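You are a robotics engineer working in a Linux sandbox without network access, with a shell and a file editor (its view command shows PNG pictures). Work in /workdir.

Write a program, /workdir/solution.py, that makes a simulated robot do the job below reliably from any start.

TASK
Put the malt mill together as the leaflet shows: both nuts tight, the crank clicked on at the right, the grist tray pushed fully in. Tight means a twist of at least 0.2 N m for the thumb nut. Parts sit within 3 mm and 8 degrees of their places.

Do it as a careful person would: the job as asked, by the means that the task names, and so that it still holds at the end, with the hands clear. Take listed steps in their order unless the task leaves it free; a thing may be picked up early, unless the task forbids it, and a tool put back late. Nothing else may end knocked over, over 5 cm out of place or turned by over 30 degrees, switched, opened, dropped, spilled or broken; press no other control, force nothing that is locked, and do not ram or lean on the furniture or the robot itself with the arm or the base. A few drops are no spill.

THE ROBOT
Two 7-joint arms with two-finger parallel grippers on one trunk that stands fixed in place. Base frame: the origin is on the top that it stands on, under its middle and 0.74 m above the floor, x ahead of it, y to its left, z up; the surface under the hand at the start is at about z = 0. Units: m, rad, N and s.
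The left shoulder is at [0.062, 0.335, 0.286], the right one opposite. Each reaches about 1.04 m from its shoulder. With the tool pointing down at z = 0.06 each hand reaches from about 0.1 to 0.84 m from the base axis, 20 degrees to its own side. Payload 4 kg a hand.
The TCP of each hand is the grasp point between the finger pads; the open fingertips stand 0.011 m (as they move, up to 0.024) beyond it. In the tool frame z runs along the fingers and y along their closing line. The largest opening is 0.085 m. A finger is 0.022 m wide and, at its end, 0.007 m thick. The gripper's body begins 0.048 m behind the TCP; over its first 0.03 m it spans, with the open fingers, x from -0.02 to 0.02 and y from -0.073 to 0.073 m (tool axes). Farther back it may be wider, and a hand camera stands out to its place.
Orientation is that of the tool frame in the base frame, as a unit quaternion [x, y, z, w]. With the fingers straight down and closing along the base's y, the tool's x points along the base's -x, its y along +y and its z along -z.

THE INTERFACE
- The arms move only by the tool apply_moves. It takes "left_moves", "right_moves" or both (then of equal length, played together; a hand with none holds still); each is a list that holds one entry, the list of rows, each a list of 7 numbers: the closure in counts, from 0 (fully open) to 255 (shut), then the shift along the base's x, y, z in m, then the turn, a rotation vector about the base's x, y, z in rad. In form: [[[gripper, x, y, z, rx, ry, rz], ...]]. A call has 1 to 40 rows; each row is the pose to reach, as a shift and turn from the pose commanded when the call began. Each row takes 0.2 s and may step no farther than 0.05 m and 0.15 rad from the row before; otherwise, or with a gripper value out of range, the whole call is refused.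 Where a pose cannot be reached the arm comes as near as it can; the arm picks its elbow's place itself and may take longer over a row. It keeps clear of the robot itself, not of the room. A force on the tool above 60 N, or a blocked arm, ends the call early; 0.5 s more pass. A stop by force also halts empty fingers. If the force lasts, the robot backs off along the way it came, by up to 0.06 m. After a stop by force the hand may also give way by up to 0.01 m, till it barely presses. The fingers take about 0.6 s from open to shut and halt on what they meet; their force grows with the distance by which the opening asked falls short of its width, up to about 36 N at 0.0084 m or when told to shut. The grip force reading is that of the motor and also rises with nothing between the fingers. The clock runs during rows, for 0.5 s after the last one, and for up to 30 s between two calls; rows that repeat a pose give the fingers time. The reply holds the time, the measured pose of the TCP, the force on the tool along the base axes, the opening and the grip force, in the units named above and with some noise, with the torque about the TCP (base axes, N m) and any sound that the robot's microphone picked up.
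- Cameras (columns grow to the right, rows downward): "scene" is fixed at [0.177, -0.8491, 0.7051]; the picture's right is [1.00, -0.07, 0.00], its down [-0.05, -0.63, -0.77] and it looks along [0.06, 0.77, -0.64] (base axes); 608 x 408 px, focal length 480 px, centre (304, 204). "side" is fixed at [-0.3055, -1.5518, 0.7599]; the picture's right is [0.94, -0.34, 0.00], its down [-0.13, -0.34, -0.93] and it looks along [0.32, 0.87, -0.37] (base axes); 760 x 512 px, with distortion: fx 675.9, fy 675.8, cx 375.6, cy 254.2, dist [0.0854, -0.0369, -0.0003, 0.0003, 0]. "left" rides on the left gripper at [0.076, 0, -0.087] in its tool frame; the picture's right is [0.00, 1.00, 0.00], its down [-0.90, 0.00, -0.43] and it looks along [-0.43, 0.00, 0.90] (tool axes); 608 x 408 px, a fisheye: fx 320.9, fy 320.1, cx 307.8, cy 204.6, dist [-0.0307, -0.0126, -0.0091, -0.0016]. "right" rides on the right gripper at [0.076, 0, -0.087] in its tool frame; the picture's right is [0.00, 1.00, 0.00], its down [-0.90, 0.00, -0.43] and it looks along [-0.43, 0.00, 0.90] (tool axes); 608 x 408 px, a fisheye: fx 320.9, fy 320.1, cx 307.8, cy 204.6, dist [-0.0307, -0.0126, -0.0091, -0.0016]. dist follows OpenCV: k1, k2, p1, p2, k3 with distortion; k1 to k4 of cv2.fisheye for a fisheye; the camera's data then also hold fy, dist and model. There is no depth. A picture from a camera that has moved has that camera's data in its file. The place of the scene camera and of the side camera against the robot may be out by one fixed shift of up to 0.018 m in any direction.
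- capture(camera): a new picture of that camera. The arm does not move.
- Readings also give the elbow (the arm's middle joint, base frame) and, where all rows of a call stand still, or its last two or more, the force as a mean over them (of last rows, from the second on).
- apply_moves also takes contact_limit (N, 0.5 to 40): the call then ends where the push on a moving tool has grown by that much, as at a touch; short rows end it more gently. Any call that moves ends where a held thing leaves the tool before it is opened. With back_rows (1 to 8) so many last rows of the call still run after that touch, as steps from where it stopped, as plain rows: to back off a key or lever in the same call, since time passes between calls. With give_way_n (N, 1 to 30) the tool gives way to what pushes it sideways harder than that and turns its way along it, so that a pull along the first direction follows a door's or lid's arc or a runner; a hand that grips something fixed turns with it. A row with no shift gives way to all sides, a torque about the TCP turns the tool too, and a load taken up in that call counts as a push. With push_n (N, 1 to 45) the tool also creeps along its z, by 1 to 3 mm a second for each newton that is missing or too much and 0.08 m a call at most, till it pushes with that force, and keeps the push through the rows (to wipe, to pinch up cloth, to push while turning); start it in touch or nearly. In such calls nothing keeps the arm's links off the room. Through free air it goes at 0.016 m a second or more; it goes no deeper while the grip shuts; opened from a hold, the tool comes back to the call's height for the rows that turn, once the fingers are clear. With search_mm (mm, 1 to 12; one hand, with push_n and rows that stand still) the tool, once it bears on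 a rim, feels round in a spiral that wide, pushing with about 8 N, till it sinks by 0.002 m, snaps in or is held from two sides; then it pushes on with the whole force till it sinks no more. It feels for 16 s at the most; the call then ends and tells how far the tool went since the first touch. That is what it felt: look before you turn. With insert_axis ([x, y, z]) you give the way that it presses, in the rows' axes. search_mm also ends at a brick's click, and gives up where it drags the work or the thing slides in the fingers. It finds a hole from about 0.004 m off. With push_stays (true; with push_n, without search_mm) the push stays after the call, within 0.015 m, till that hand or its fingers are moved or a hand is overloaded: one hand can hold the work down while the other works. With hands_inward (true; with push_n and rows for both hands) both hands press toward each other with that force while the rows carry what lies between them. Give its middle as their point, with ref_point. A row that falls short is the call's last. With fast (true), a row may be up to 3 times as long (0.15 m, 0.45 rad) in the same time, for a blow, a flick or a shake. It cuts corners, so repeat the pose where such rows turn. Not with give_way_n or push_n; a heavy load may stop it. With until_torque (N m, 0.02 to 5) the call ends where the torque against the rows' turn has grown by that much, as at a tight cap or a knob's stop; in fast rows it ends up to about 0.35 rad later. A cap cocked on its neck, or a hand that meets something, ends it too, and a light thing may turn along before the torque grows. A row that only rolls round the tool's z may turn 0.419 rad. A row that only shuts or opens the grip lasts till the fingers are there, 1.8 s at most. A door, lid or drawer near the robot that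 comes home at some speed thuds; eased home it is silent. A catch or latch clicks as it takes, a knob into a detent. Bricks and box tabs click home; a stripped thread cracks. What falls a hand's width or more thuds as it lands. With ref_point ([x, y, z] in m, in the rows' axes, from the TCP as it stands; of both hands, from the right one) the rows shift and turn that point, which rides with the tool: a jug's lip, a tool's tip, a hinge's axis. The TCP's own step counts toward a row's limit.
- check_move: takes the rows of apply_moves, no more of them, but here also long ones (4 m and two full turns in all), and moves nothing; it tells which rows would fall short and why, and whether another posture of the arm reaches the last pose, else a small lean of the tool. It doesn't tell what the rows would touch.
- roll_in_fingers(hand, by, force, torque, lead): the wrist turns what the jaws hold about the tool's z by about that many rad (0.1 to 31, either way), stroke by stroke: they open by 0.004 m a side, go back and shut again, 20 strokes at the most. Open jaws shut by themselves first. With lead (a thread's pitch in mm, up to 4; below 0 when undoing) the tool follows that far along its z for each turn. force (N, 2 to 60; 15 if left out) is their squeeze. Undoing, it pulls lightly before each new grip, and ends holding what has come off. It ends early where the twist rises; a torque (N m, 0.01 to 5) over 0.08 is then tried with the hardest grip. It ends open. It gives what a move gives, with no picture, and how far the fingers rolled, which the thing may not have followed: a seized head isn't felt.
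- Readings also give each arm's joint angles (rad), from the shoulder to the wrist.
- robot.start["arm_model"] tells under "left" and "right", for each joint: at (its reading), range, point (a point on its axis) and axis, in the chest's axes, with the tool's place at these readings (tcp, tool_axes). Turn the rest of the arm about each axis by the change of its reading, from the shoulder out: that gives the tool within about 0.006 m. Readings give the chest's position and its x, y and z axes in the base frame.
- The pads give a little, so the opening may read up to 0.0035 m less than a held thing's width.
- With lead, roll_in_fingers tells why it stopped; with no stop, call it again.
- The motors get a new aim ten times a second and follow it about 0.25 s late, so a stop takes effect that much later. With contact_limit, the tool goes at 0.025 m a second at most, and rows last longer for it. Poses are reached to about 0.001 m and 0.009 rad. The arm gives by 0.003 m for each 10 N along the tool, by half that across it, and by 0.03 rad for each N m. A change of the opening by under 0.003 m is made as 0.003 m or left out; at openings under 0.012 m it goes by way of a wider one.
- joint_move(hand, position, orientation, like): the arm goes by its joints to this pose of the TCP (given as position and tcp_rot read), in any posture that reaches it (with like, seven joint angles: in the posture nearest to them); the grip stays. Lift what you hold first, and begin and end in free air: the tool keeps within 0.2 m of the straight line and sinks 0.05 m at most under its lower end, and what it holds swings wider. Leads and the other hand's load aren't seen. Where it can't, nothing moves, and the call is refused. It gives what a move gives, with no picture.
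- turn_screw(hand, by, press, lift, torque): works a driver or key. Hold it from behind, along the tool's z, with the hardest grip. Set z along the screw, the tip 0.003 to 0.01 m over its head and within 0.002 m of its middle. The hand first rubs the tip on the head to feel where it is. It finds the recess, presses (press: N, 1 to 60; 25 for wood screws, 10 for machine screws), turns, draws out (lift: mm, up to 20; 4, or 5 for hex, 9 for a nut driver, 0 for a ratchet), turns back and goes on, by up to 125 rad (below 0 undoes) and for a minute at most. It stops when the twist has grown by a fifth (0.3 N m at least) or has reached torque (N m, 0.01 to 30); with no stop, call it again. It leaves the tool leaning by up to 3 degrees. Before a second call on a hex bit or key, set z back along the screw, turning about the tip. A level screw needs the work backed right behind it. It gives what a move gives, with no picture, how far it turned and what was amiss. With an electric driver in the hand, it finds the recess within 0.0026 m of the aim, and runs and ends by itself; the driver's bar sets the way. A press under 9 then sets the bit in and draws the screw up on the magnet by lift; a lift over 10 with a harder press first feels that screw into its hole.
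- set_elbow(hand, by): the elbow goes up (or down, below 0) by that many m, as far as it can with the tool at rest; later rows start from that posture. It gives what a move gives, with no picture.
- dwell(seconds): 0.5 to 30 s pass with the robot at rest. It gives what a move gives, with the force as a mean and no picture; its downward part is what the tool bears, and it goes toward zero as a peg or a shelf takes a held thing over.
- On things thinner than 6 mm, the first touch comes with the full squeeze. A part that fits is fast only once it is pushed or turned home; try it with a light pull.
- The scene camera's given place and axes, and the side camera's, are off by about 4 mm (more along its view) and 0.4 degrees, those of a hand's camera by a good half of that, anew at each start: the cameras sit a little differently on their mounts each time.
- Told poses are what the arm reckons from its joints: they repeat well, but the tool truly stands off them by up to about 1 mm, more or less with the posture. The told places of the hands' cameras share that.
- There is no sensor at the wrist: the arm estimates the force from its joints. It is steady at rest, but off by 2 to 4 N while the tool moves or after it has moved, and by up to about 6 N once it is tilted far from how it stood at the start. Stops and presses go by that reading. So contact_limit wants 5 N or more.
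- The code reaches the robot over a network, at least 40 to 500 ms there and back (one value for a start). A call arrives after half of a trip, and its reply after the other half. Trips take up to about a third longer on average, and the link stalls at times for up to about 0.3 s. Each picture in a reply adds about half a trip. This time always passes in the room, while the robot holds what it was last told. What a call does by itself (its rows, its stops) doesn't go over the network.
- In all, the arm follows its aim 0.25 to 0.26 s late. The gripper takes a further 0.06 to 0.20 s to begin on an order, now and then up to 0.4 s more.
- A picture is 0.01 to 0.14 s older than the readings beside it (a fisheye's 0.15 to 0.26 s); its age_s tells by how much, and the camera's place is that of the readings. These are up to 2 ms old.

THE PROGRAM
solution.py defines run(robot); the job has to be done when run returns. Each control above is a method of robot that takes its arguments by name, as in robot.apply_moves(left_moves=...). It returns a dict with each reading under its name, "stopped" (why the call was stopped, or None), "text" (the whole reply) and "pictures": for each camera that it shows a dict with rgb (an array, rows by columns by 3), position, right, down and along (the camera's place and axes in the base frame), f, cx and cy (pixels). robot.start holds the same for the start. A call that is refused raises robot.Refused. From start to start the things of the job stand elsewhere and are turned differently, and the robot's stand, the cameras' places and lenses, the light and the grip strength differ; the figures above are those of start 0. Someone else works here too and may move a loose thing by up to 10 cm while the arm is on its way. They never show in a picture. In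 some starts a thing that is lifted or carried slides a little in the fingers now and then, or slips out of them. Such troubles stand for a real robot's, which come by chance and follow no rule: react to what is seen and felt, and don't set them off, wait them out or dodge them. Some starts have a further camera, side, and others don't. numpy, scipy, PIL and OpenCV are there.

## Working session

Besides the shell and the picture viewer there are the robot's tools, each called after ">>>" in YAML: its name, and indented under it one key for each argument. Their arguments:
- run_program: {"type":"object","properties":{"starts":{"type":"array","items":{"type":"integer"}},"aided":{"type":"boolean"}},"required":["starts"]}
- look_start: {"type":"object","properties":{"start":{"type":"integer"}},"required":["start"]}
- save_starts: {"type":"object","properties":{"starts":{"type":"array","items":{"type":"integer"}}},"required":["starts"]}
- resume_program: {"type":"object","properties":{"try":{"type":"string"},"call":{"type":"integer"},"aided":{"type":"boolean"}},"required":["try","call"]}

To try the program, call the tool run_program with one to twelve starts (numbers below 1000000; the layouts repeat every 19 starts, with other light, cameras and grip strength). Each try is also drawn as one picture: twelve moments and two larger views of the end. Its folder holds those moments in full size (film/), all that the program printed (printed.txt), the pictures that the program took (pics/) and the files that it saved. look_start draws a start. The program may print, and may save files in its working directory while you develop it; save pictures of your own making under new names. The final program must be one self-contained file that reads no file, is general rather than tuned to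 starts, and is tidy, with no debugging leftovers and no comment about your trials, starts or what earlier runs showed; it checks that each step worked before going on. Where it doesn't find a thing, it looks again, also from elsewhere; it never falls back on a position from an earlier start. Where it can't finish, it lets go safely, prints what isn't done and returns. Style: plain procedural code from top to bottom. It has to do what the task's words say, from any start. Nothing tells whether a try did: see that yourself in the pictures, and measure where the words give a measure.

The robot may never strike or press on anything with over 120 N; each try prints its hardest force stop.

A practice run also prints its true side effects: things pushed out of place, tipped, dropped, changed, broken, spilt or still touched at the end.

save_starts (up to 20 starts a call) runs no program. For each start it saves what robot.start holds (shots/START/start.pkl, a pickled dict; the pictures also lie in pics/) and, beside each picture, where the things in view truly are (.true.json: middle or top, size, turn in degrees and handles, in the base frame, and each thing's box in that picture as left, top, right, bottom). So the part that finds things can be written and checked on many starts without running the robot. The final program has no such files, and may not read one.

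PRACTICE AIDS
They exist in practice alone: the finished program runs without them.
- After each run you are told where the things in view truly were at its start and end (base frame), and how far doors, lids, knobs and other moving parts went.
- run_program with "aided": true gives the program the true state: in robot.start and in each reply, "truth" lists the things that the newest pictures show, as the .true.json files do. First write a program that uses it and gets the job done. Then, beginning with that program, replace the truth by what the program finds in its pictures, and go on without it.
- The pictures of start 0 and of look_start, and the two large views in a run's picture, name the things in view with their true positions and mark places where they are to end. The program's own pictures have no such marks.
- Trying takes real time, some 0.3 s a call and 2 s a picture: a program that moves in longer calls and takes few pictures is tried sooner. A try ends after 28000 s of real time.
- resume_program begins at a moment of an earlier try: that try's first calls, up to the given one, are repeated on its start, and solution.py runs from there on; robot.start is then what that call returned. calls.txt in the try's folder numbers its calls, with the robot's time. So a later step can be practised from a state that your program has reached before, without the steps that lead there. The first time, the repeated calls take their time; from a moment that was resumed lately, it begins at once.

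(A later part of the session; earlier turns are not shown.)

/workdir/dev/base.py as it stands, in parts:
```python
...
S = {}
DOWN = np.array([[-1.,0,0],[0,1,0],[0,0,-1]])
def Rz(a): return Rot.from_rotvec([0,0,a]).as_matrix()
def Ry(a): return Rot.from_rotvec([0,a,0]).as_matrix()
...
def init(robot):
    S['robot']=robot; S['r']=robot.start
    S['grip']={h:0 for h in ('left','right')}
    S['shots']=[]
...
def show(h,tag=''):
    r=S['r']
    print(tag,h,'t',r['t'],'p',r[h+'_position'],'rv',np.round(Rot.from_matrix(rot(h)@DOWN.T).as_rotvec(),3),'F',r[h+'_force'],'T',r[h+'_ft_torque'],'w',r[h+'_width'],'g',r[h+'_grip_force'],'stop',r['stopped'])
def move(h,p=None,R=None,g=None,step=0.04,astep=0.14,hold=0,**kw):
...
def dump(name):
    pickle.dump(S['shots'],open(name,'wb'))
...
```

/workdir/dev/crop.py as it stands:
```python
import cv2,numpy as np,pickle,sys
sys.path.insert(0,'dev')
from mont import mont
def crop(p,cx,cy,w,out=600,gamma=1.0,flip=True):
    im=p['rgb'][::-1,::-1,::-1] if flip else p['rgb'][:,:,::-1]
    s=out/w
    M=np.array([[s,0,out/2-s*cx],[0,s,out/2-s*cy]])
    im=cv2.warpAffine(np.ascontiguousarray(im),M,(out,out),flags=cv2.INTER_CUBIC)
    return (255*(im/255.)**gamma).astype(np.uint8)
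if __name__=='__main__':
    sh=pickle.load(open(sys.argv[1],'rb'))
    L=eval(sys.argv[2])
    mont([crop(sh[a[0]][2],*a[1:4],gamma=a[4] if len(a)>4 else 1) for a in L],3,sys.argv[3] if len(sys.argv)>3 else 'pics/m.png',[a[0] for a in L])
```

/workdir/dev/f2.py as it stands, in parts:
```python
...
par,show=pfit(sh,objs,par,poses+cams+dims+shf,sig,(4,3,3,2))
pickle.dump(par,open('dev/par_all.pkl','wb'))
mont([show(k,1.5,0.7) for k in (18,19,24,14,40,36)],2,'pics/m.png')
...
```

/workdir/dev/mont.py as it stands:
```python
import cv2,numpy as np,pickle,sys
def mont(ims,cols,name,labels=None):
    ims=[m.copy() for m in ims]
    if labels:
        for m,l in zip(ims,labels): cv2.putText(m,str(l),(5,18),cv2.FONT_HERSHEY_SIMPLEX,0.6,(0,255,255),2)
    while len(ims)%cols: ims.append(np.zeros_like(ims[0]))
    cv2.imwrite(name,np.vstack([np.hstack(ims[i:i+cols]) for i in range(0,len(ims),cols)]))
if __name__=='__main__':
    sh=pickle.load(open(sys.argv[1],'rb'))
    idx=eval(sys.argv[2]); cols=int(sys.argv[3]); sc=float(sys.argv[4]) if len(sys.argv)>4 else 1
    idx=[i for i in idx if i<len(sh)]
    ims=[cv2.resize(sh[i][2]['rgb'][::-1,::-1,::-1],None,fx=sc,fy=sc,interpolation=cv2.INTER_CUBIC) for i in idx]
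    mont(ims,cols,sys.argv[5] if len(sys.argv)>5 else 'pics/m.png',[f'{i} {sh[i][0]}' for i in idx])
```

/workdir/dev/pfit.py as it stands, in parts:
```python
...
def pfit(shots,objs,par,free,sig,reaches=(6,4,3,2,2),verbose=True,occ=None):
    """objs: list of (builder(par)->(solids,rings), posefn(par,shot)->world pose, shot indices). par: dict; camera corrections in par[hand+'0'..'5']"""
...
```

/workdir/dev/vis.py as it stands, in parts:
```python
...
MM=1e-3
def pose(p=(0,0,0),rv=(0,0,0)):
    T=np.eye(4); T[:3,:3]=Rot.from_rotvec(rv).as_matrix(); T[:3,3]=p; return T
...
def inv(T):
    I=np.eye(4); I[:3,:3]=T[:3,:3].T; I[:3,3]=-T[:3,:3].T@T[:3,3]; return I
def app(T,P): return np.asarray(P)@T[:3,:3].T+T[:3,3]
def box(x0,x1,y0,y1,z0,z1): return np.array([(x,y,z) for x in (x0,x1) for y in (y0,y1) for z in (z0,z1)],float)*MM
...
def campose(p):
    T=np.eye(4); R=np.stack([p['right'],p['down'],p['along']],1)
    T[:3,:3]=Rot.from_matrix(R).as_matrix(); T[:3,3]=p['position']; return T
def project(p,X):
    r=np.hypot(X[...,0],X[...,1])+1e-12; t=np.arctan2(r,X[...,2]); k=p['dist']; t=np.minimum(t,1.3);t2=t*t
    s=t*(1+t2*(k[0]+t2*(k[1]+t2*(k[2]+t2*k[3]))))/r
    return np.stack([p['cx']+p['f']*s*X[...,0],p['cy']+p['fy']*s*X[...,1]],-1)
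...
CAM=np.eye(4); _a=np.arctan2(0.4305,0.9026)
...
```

View /workdir/pics/m.png

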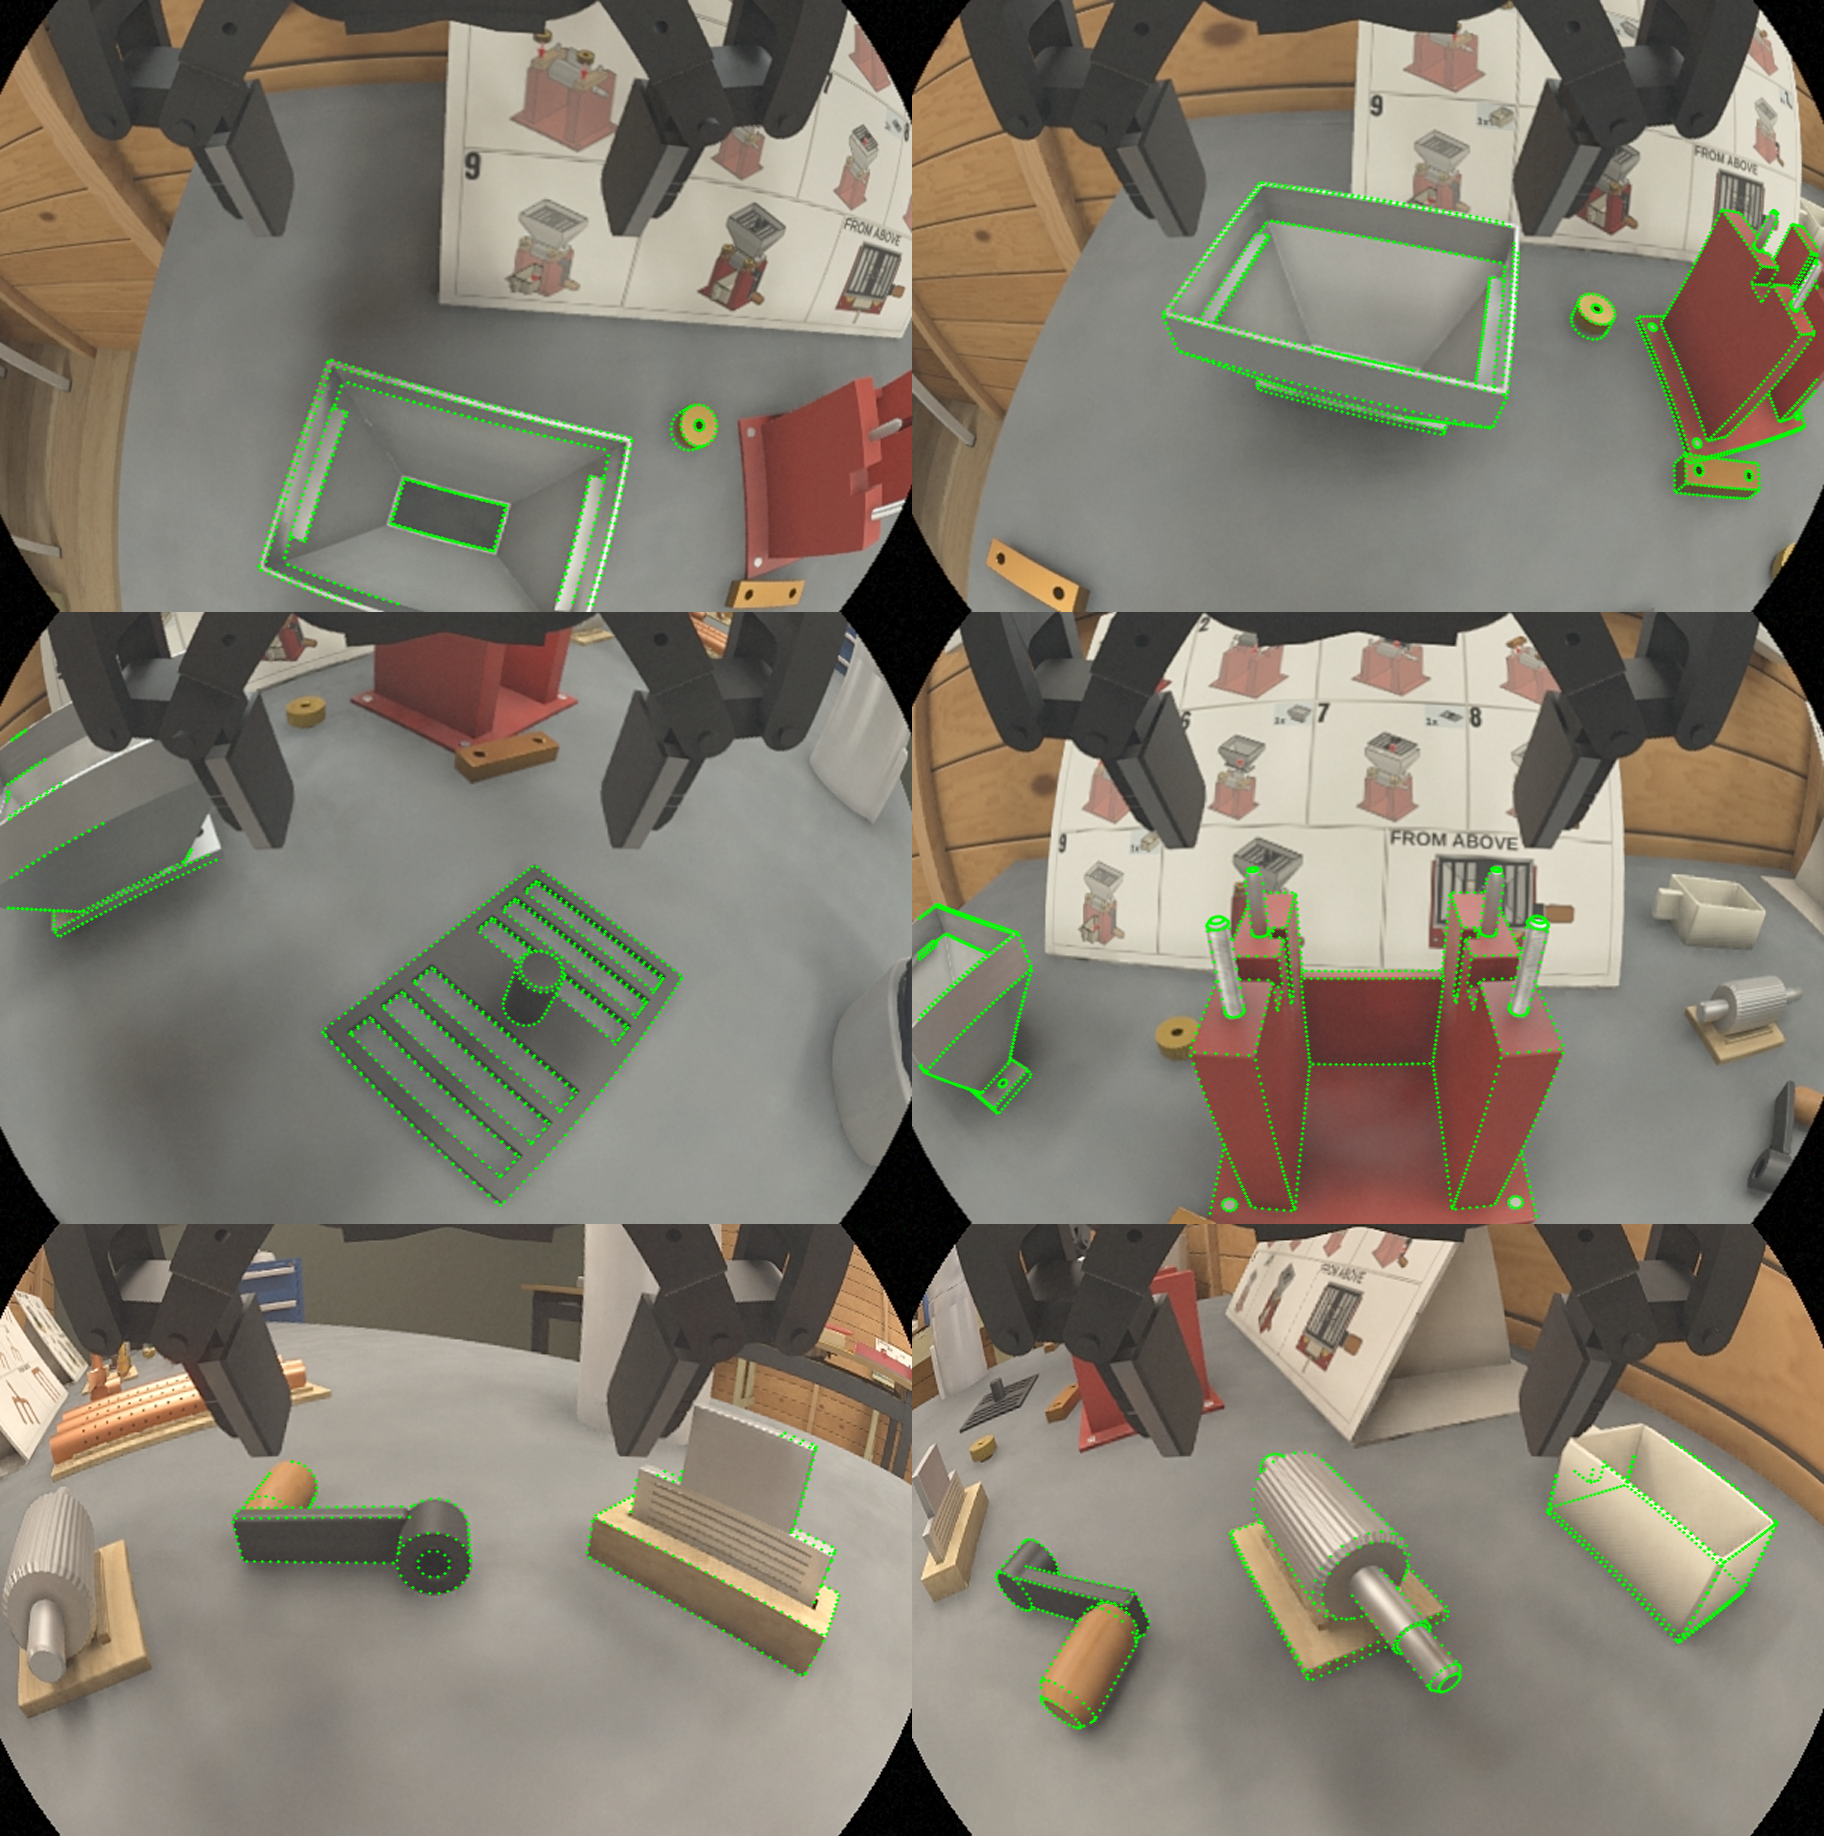

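View /workdir/pics/m2.png

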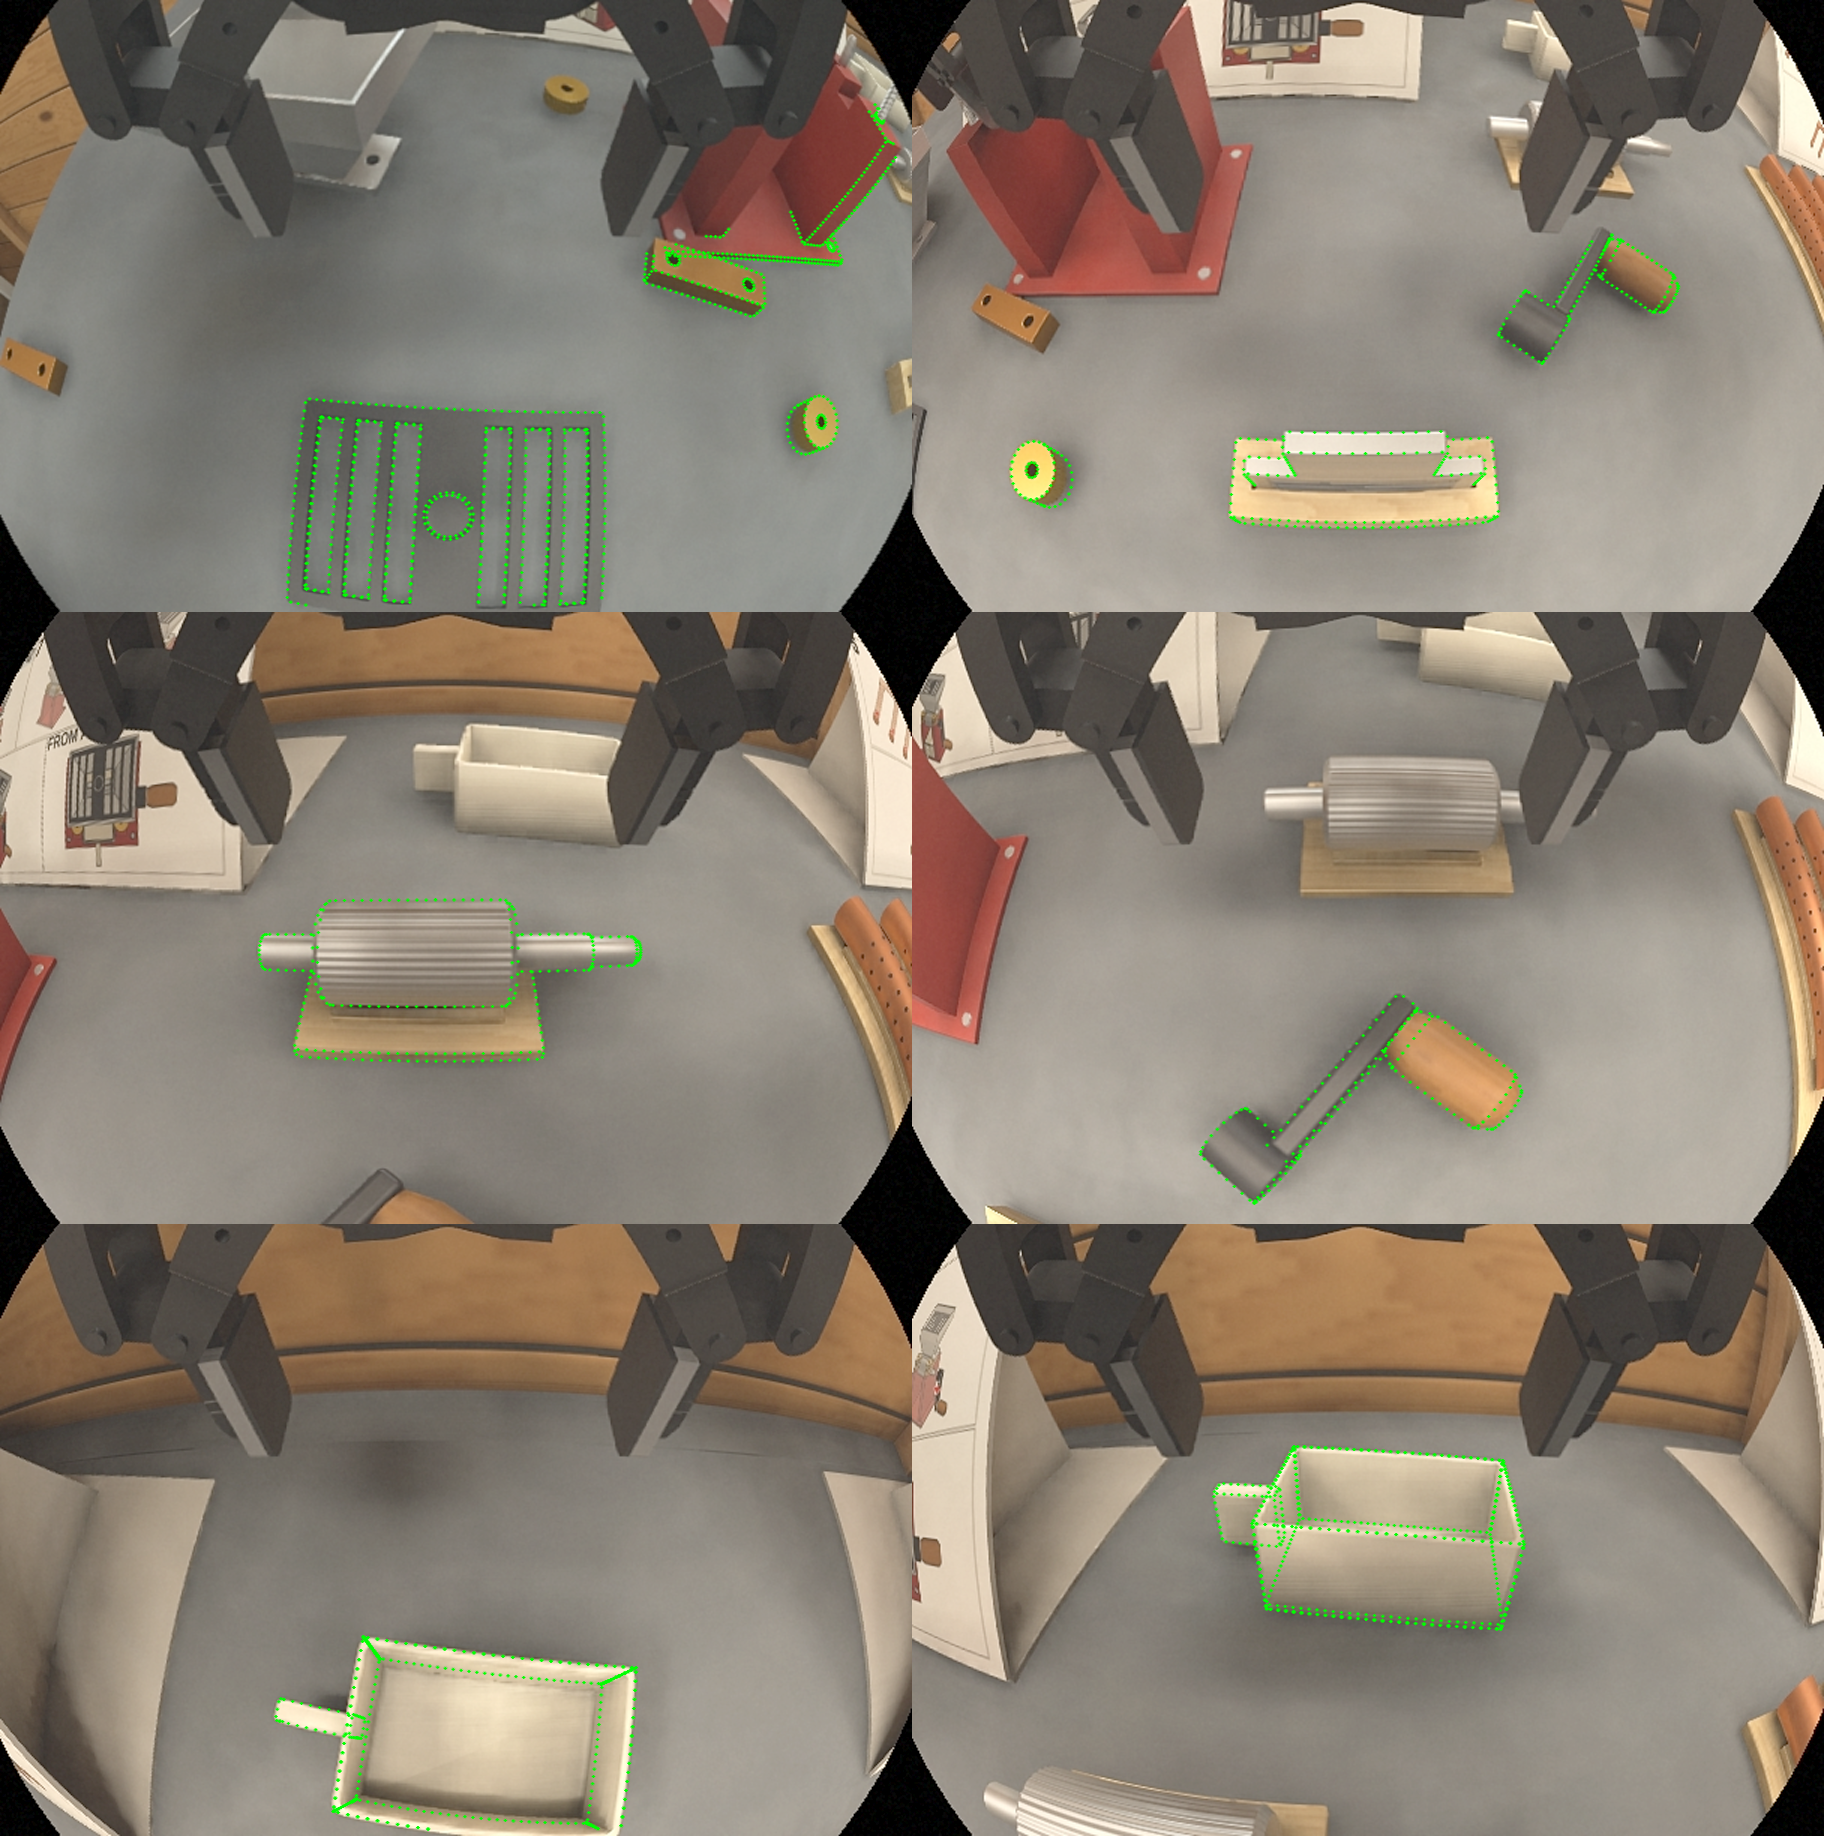

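```bash
cd /workdir; cat >> dev/base.py <<'EOF'
def shot(h,name=None):
    r=S['robot'].capture(camera=h)
    p=r['pictures'][h]
    S['shots'].append((name,h,p,{k:v for k,v in r.items() if k not in('pictures','text')}))
    return p
EOF
cat > solution.py <<'EOF'
exec(open('/workdir/dev/base.py').read())
def run(robot):
    init(robot)
    move('left',[0.36,0.02,0.22],DOWN)
    h='right'
    R=Rz(1.57)@Ry(-0.95)@DOWN
    move(h,[0.36,-0.28,0.34],Rz(1.57)@DOWN)
    r=robot.check_move(right_moves=[[[0,0,0,-0.1,0,0,0],[0,0,0,-0.1,1.2,0,0],[0,0.6,0,-0.1,1.2,0,0]]]); print(r['text']); print(r.keys())
    r=robot.check_move(right_moves=[[[0,0,0,-0.1,0,0,0],[0,0,0,-0.1,0,0,3],[0,0,0,-0.1,0,0,6]]]); print(r['text'])
    r=robot.check_move(right_moves=[[[0,0,0,-0.1,0,0,0],[0,0,0,-0.1,0,0,-3],[0,0,0,-0.1,0,0,-6]]]); print(r['text'])
    r=robot.check_move(right_moves=[[[0,0,0,-0.1,0,0,0],[0,0,0.3,0,0,0,0]]]); print(r['text'])
    r=robot.check_move(right_moves=[[[0,0,0,-0.1,0,0,0]]]); print(r['text']); print({k:v for k,v in r.items() if k not in ('text','truth')})
    move(h,[0.36,-0.15,0.33],R,hold=2); show(h)
    shot(h,'side')
    move('left',None,Rz(-1.57)@DOWN,hold=2); show('left')
    for g in (0,60,120,150,180,210,235,255):
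        move('left',g=g,hold=4); show('left',g)
        shot(h,f'g{g}'); shot('left',f'g{g}')
    move('left',None,Rz(-0.7)@DOWN,g=180,hold=2); shot(h,'diag')
    r=robot.capture(camera='scene');
    dump('shots.pkl')
EOF
```

```text
(no output)
```

>>> run_program:
  starts: [10]

```text
start 10: the program ran to its end; ended at 37 s after 37 calls; force stops 0; side effects: none; picture: runs/004_start10/film.png
truly, at the start (base frame, m): fluted roller middle [0.396, -0.341, 0.023], turned 180.0 degrees; crush plate middle [0.215, -0.21, 0.032], turned -90.0 degrees; bearing cap middle [0.234, 0.322, 0.006], turned -8.0 degrees; bearing cap middle [0.284, -0.031, 0.006], turned 163.0 degrees; hopper middle [0.362, 0.167, 0.042], turned -106.0 degrees; finger guard middle [0.187, 0.09, 0.014], turned -93.0 degrees; grist tray middle [0.525, -0.379, 0.02], turned 172.0 degrees; thumb nut middle [0.403, 0.023, 0.007], turned 149.0 degrees; thumb nut middle [0.207, -0.079, 0.007], turned -155.0 degrees; crank middle [0.286, -0.314, 0.011], turned -39.0 degrees; leaflet middle [0.563, -0.045, 0.133], turned -95.0 degrees; drilled pipe middle [0.342, -0.544, 0.017], turned -90.0 degrees
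truly, at the end (base frame, m): fluted roller middle [0.396, -0.341, 0.023], turned 180.0 degrees; crush plate middle [0.215, -0.21, 0.032], turned -90.0 degrees; bearing cap middle [0.234, 0.322, 0.006], turned -8.0 degrees; bearing cap middle [0.284, -0.031, 0.006], turned 163.0 degrees; hopper middle [0.362, 0.167, 0.042], turned -106.0 degrees; finger guard middle [0.187, 0.09, 0.014], turned -93.0 degrees; grist tray middle [0.525, -0.379, 0.02], turned 172.0 degrees; thumb nut middle [0.403, 0.023, 0.007], turned 149.0 degrees; thumb nut middle [0.207, -0.079, 0.007], turned -155.0 degrees; crank middle [0.286, -0.314, 0.011], turned -39.0 degrees; leaflet middle [0.563, -0.045, 0.133], turned -95.0 degrees
right hand would fall short: row 2, 3 (row 2: joint 3, 6, 7 at its end (1 is at the shoulder); short by 0.001 m and 0.105 rad; no clear posture reaches the last pose from here)
dict_keys(['stopped', 'text', 'right hand would fall short', 'pictures'])
right hand would fall short: row 2, 3 (row 2: joint 6, 7 at its end (1 is at the shoulder); short by 0.001 m and 2.81 rad; another posture of the arm reaches the last pose)
every row is in reach
right hand would fall short: row 2 (row 2: the arm would meet the other arm; short by 0.099 m and 0.0 rad; no clear posture reaches the last pose from here)
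every row is in reach
{'stopped': None, 'every row is in reach': '', 'pictures': {}}
 right t 8.2 p [0.3599, -0.15, 0.3303] rv [ 0.738 -0.738  1.446] F [-1.7, -1.9, -1.4] T [0.32, -0.18, -0.15] w 0.0852 g 0.1 stop None
 left t 12.1 p [0.36, 0.0203, 0.2204] rv [-0.004 -0.002 -1.568] F [0.5, -0.5, 0.1] T [0.17, 0.03, -0.03] w 0.0852 g 0.0 stop None
0 left t 13.9 p [0.36, 0.0202, 0.2205] rv [-0.004 -0.002 -1.568] F [0.6, -0.6, 0.0] T [0.18, 0.04, -0.02] w 0.0852 g 0.0 stop None
60 left t 16.7 p [0.36, 0.0202, 0.2205] rv [-0.004 -0.002 -1.568] F [0.7, -0.5, 0.1] T [0.14, 0.08, -0.02] w 0.0653 g 0.1 stop None
120 left t 19.3 p [0.36, 0.0203, 0.2204] rv [-0.002  0.    -1.568] F [0.6, -0.8, 0.3] T [0.2, 0.04, -0.02] w 0.0452 g 0.0 stop None
150 left t 22.0 p [0.36, 0.0203, 0.2204] rv [-0.002  0.    -1.568] F [0.6, -0.3, 0.2] T [0.13, 0.05, -0.03] w 0.0352 g 0.1 stop None
180 left t 24.6 p [0.36, 0.0203, 0.2203] rv [-0.002  0.    -1.568] F [0.5, -0.5, 0.3] T [0.17, 0.02, -0.02] w 0.0252 g 0.0 stop None
210 left t 27.2 p [0.36, 0.0203, 0.2203] rv [-0.002  0.    -1.568] F [0.6, -0.6, 0.1] T [0.17, 0.05, -0.02] w 0.0151 g 0.0 stop None
235 left t 29.8 p [0.36, 0.0204, 0.2203] rv [-0.002  0.    -1.568] F [0.4, -0.6, 0.2] T [0.17, 0.03, -0.02] w 0.0068 g 0.0 stop None
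255 left t 32.6 p [0.3599, 0.0204, 0.2202] rv [-0.002  0.    -1.568] F [0.5, -0.7, 0.2] T [0.18, 0.02, -0.02] w 0.0 g 28.0 stop None
```

```bash
cd /workdir; python3 dev/mont.py runs/004_start10/shots.pkl "[0,1,7,15,17,2,8,10,16]" 3 1 pics/m1.png; python3 dev/crop.py runs/004_start10/shots.pkl "[(2,160,100,130,0.5),(2,440,100,130,0.5),(10,304,100,200,0.5)]" pics/m2.png
```

```text
(no output)
```

View /workdir/pics/m1.png

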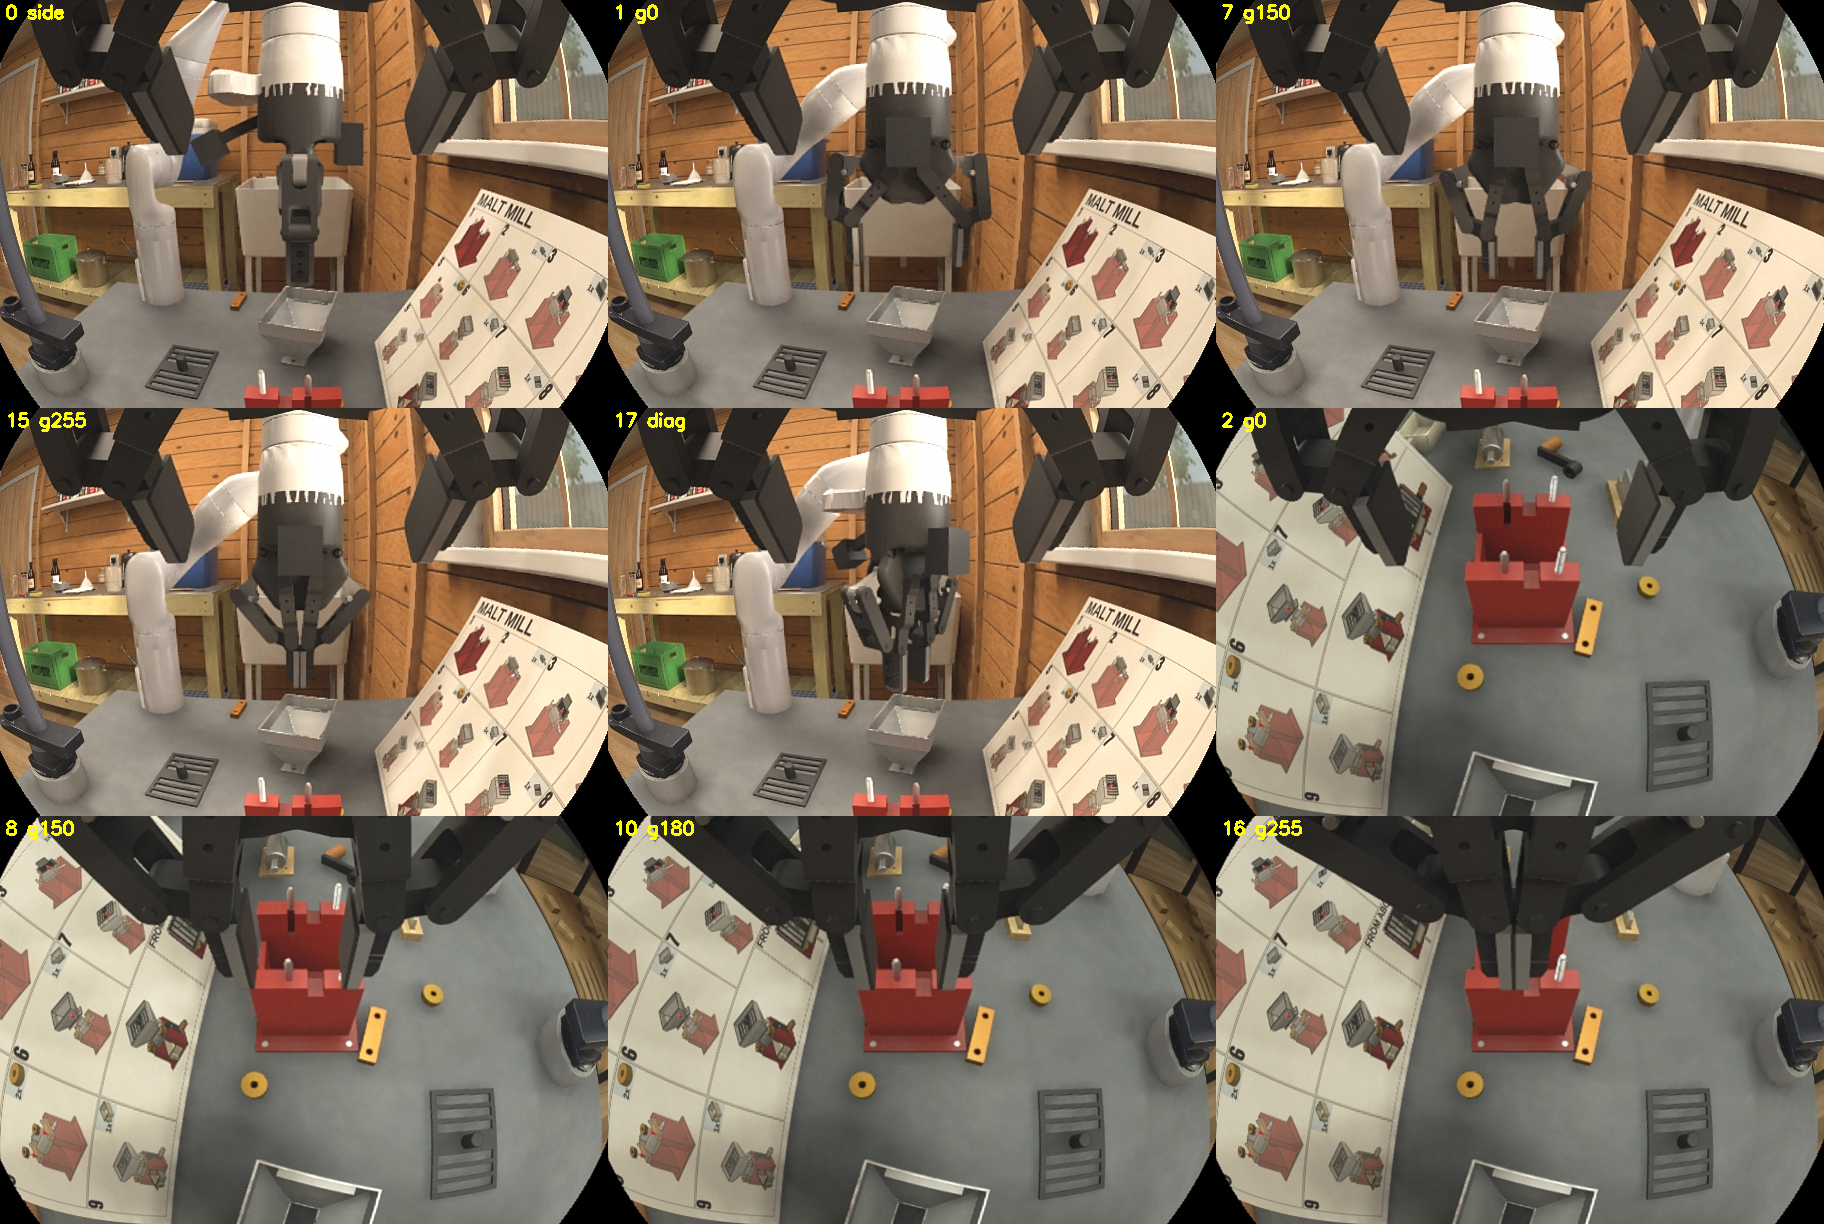

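View /workdir/pics/m2.png

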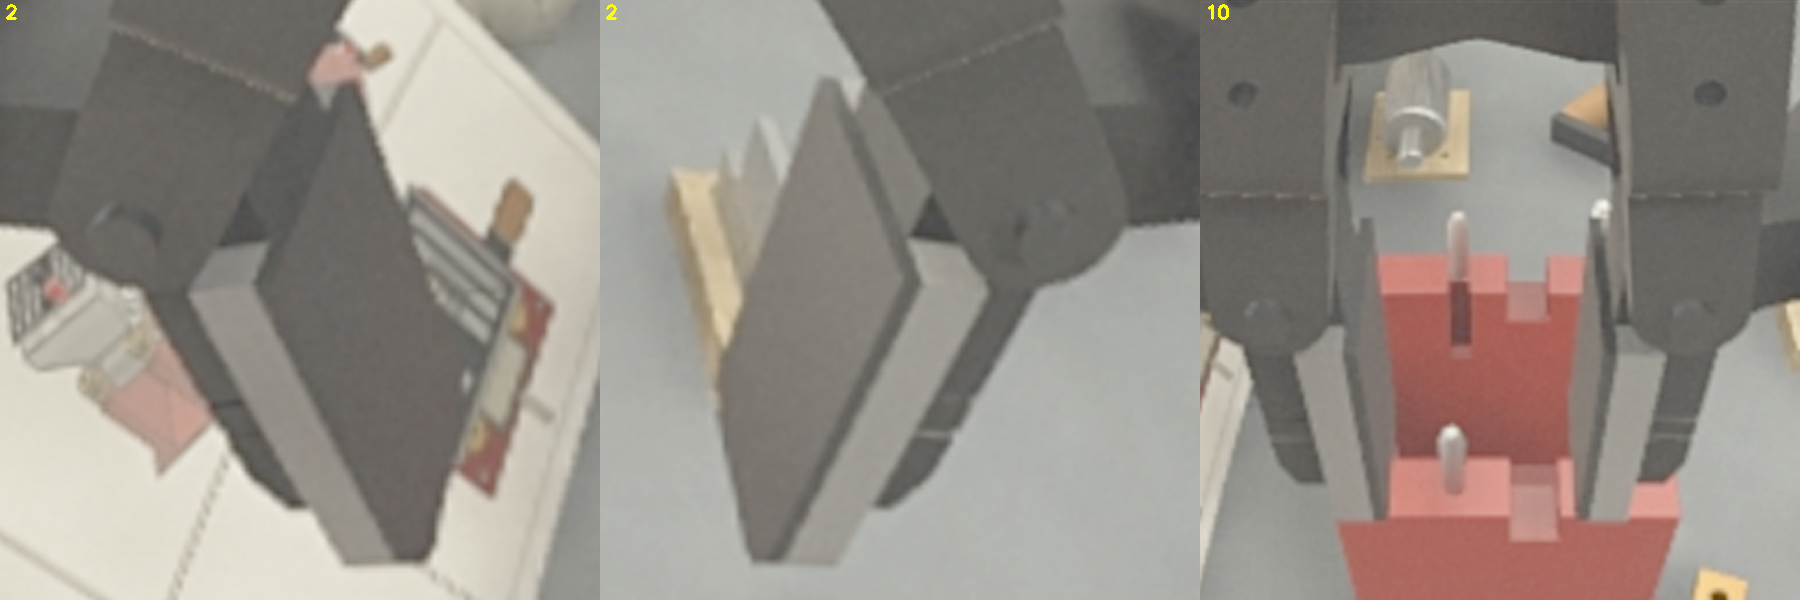

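```bash
cd /workdir; cat > dev/g1.py <<'EOF'
from pfit import *
from mont import mont
sh=pickle.load(open('runs/004_start10/shots.pkl','rb'))
par=pickle.load(open('dev/par_all.pkl','rb'))
def cam(h,p): return campose(p)@pose([par.get(f'{h}{k}',0)*MM for k in range(3)],[par.get(f'{h}{k}',0)*MM for k in range(3,6)])
ims=[]
for k in (0,1,7,15):
    n,h,p,r=sh[k]; c=np.array(r['left_position'])
    xs=np.arange(-110,110,0.5);zs=np.arange(230,-40,-0.5)
    X=c+np.stack(np.broadcast_arrays(xs[None,:]*MM,0*xs[None,:],zs[:,None]*MM),-1)
    uv=project(p,app(inv(cam(h,p)),X)).astype(np.float32)
    im=cv2.remap(p['rgb'][:,:,::-1],uv[...,0],uv[...,1],cv2.INTER_CUBIC); im=(255*(im/255.)**0.6).astype(np.uint8)
    for x in range(-100,101,20): cv2.line(im,(int((x+110)*2),0),(int((x+110)*2),540),(0,160,0),1); cv2.putText(im,str(x),(int((x+110)*2)-10,535),0,0.35,(0,0,255))
    for z in range(-20,230,20): cv2.line(im,(0,int((230-z)*2)),(440,int((230-z)*2)),(0,160,0),1); cv2.putText(im,str(z),(0,int((230-z)*2)),0,0.35,(0,0,255))
    ims.append(im)
mont(ims,4,'pics/m.png')
def pads(q): return [box(-q['px'],q['px'],s*(q['w']/2+q['pi']),s*(q['w']/2+q['po']),q['pz']-q['pl'],q['pz']) for s in (1,-1)],[]
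def tool(q,s): return campose(s[2])@inv(CAM)
for k,z in zip(range(2,17,2),(11,17,21,22.5,23.5,24,24,24)):
    q,show=pfit(sh,[(pads,tool,[k])],{**par,'w':1000*sh[k][3]['left_width'],'px':11,'pi':0,'po':7,'pz':z,'pl':37.5},['pi','po','pz','pl','px'],{'*':3,'px':0.2},(5,4,3,2,2),False,occ=lambda *a:[])
    print({a:round(q[a],2) for a in ['w','pi','po','pz','pl','px']})
    if k==2: cv2.imwrite('pics/m2.png',show(k,3,0.6)[:600])
EOF
python3 dev/g1.py
```

```text
Traceback (most recent call last):
  File "/workdir/dev/g1.py", line 8, in <module>
    n,h,p,r=sh[k]; c=np.array(r['left_position'])
                              ~^^^^^^^^^^^^^^^^^
KeyError: 'left_position'
```

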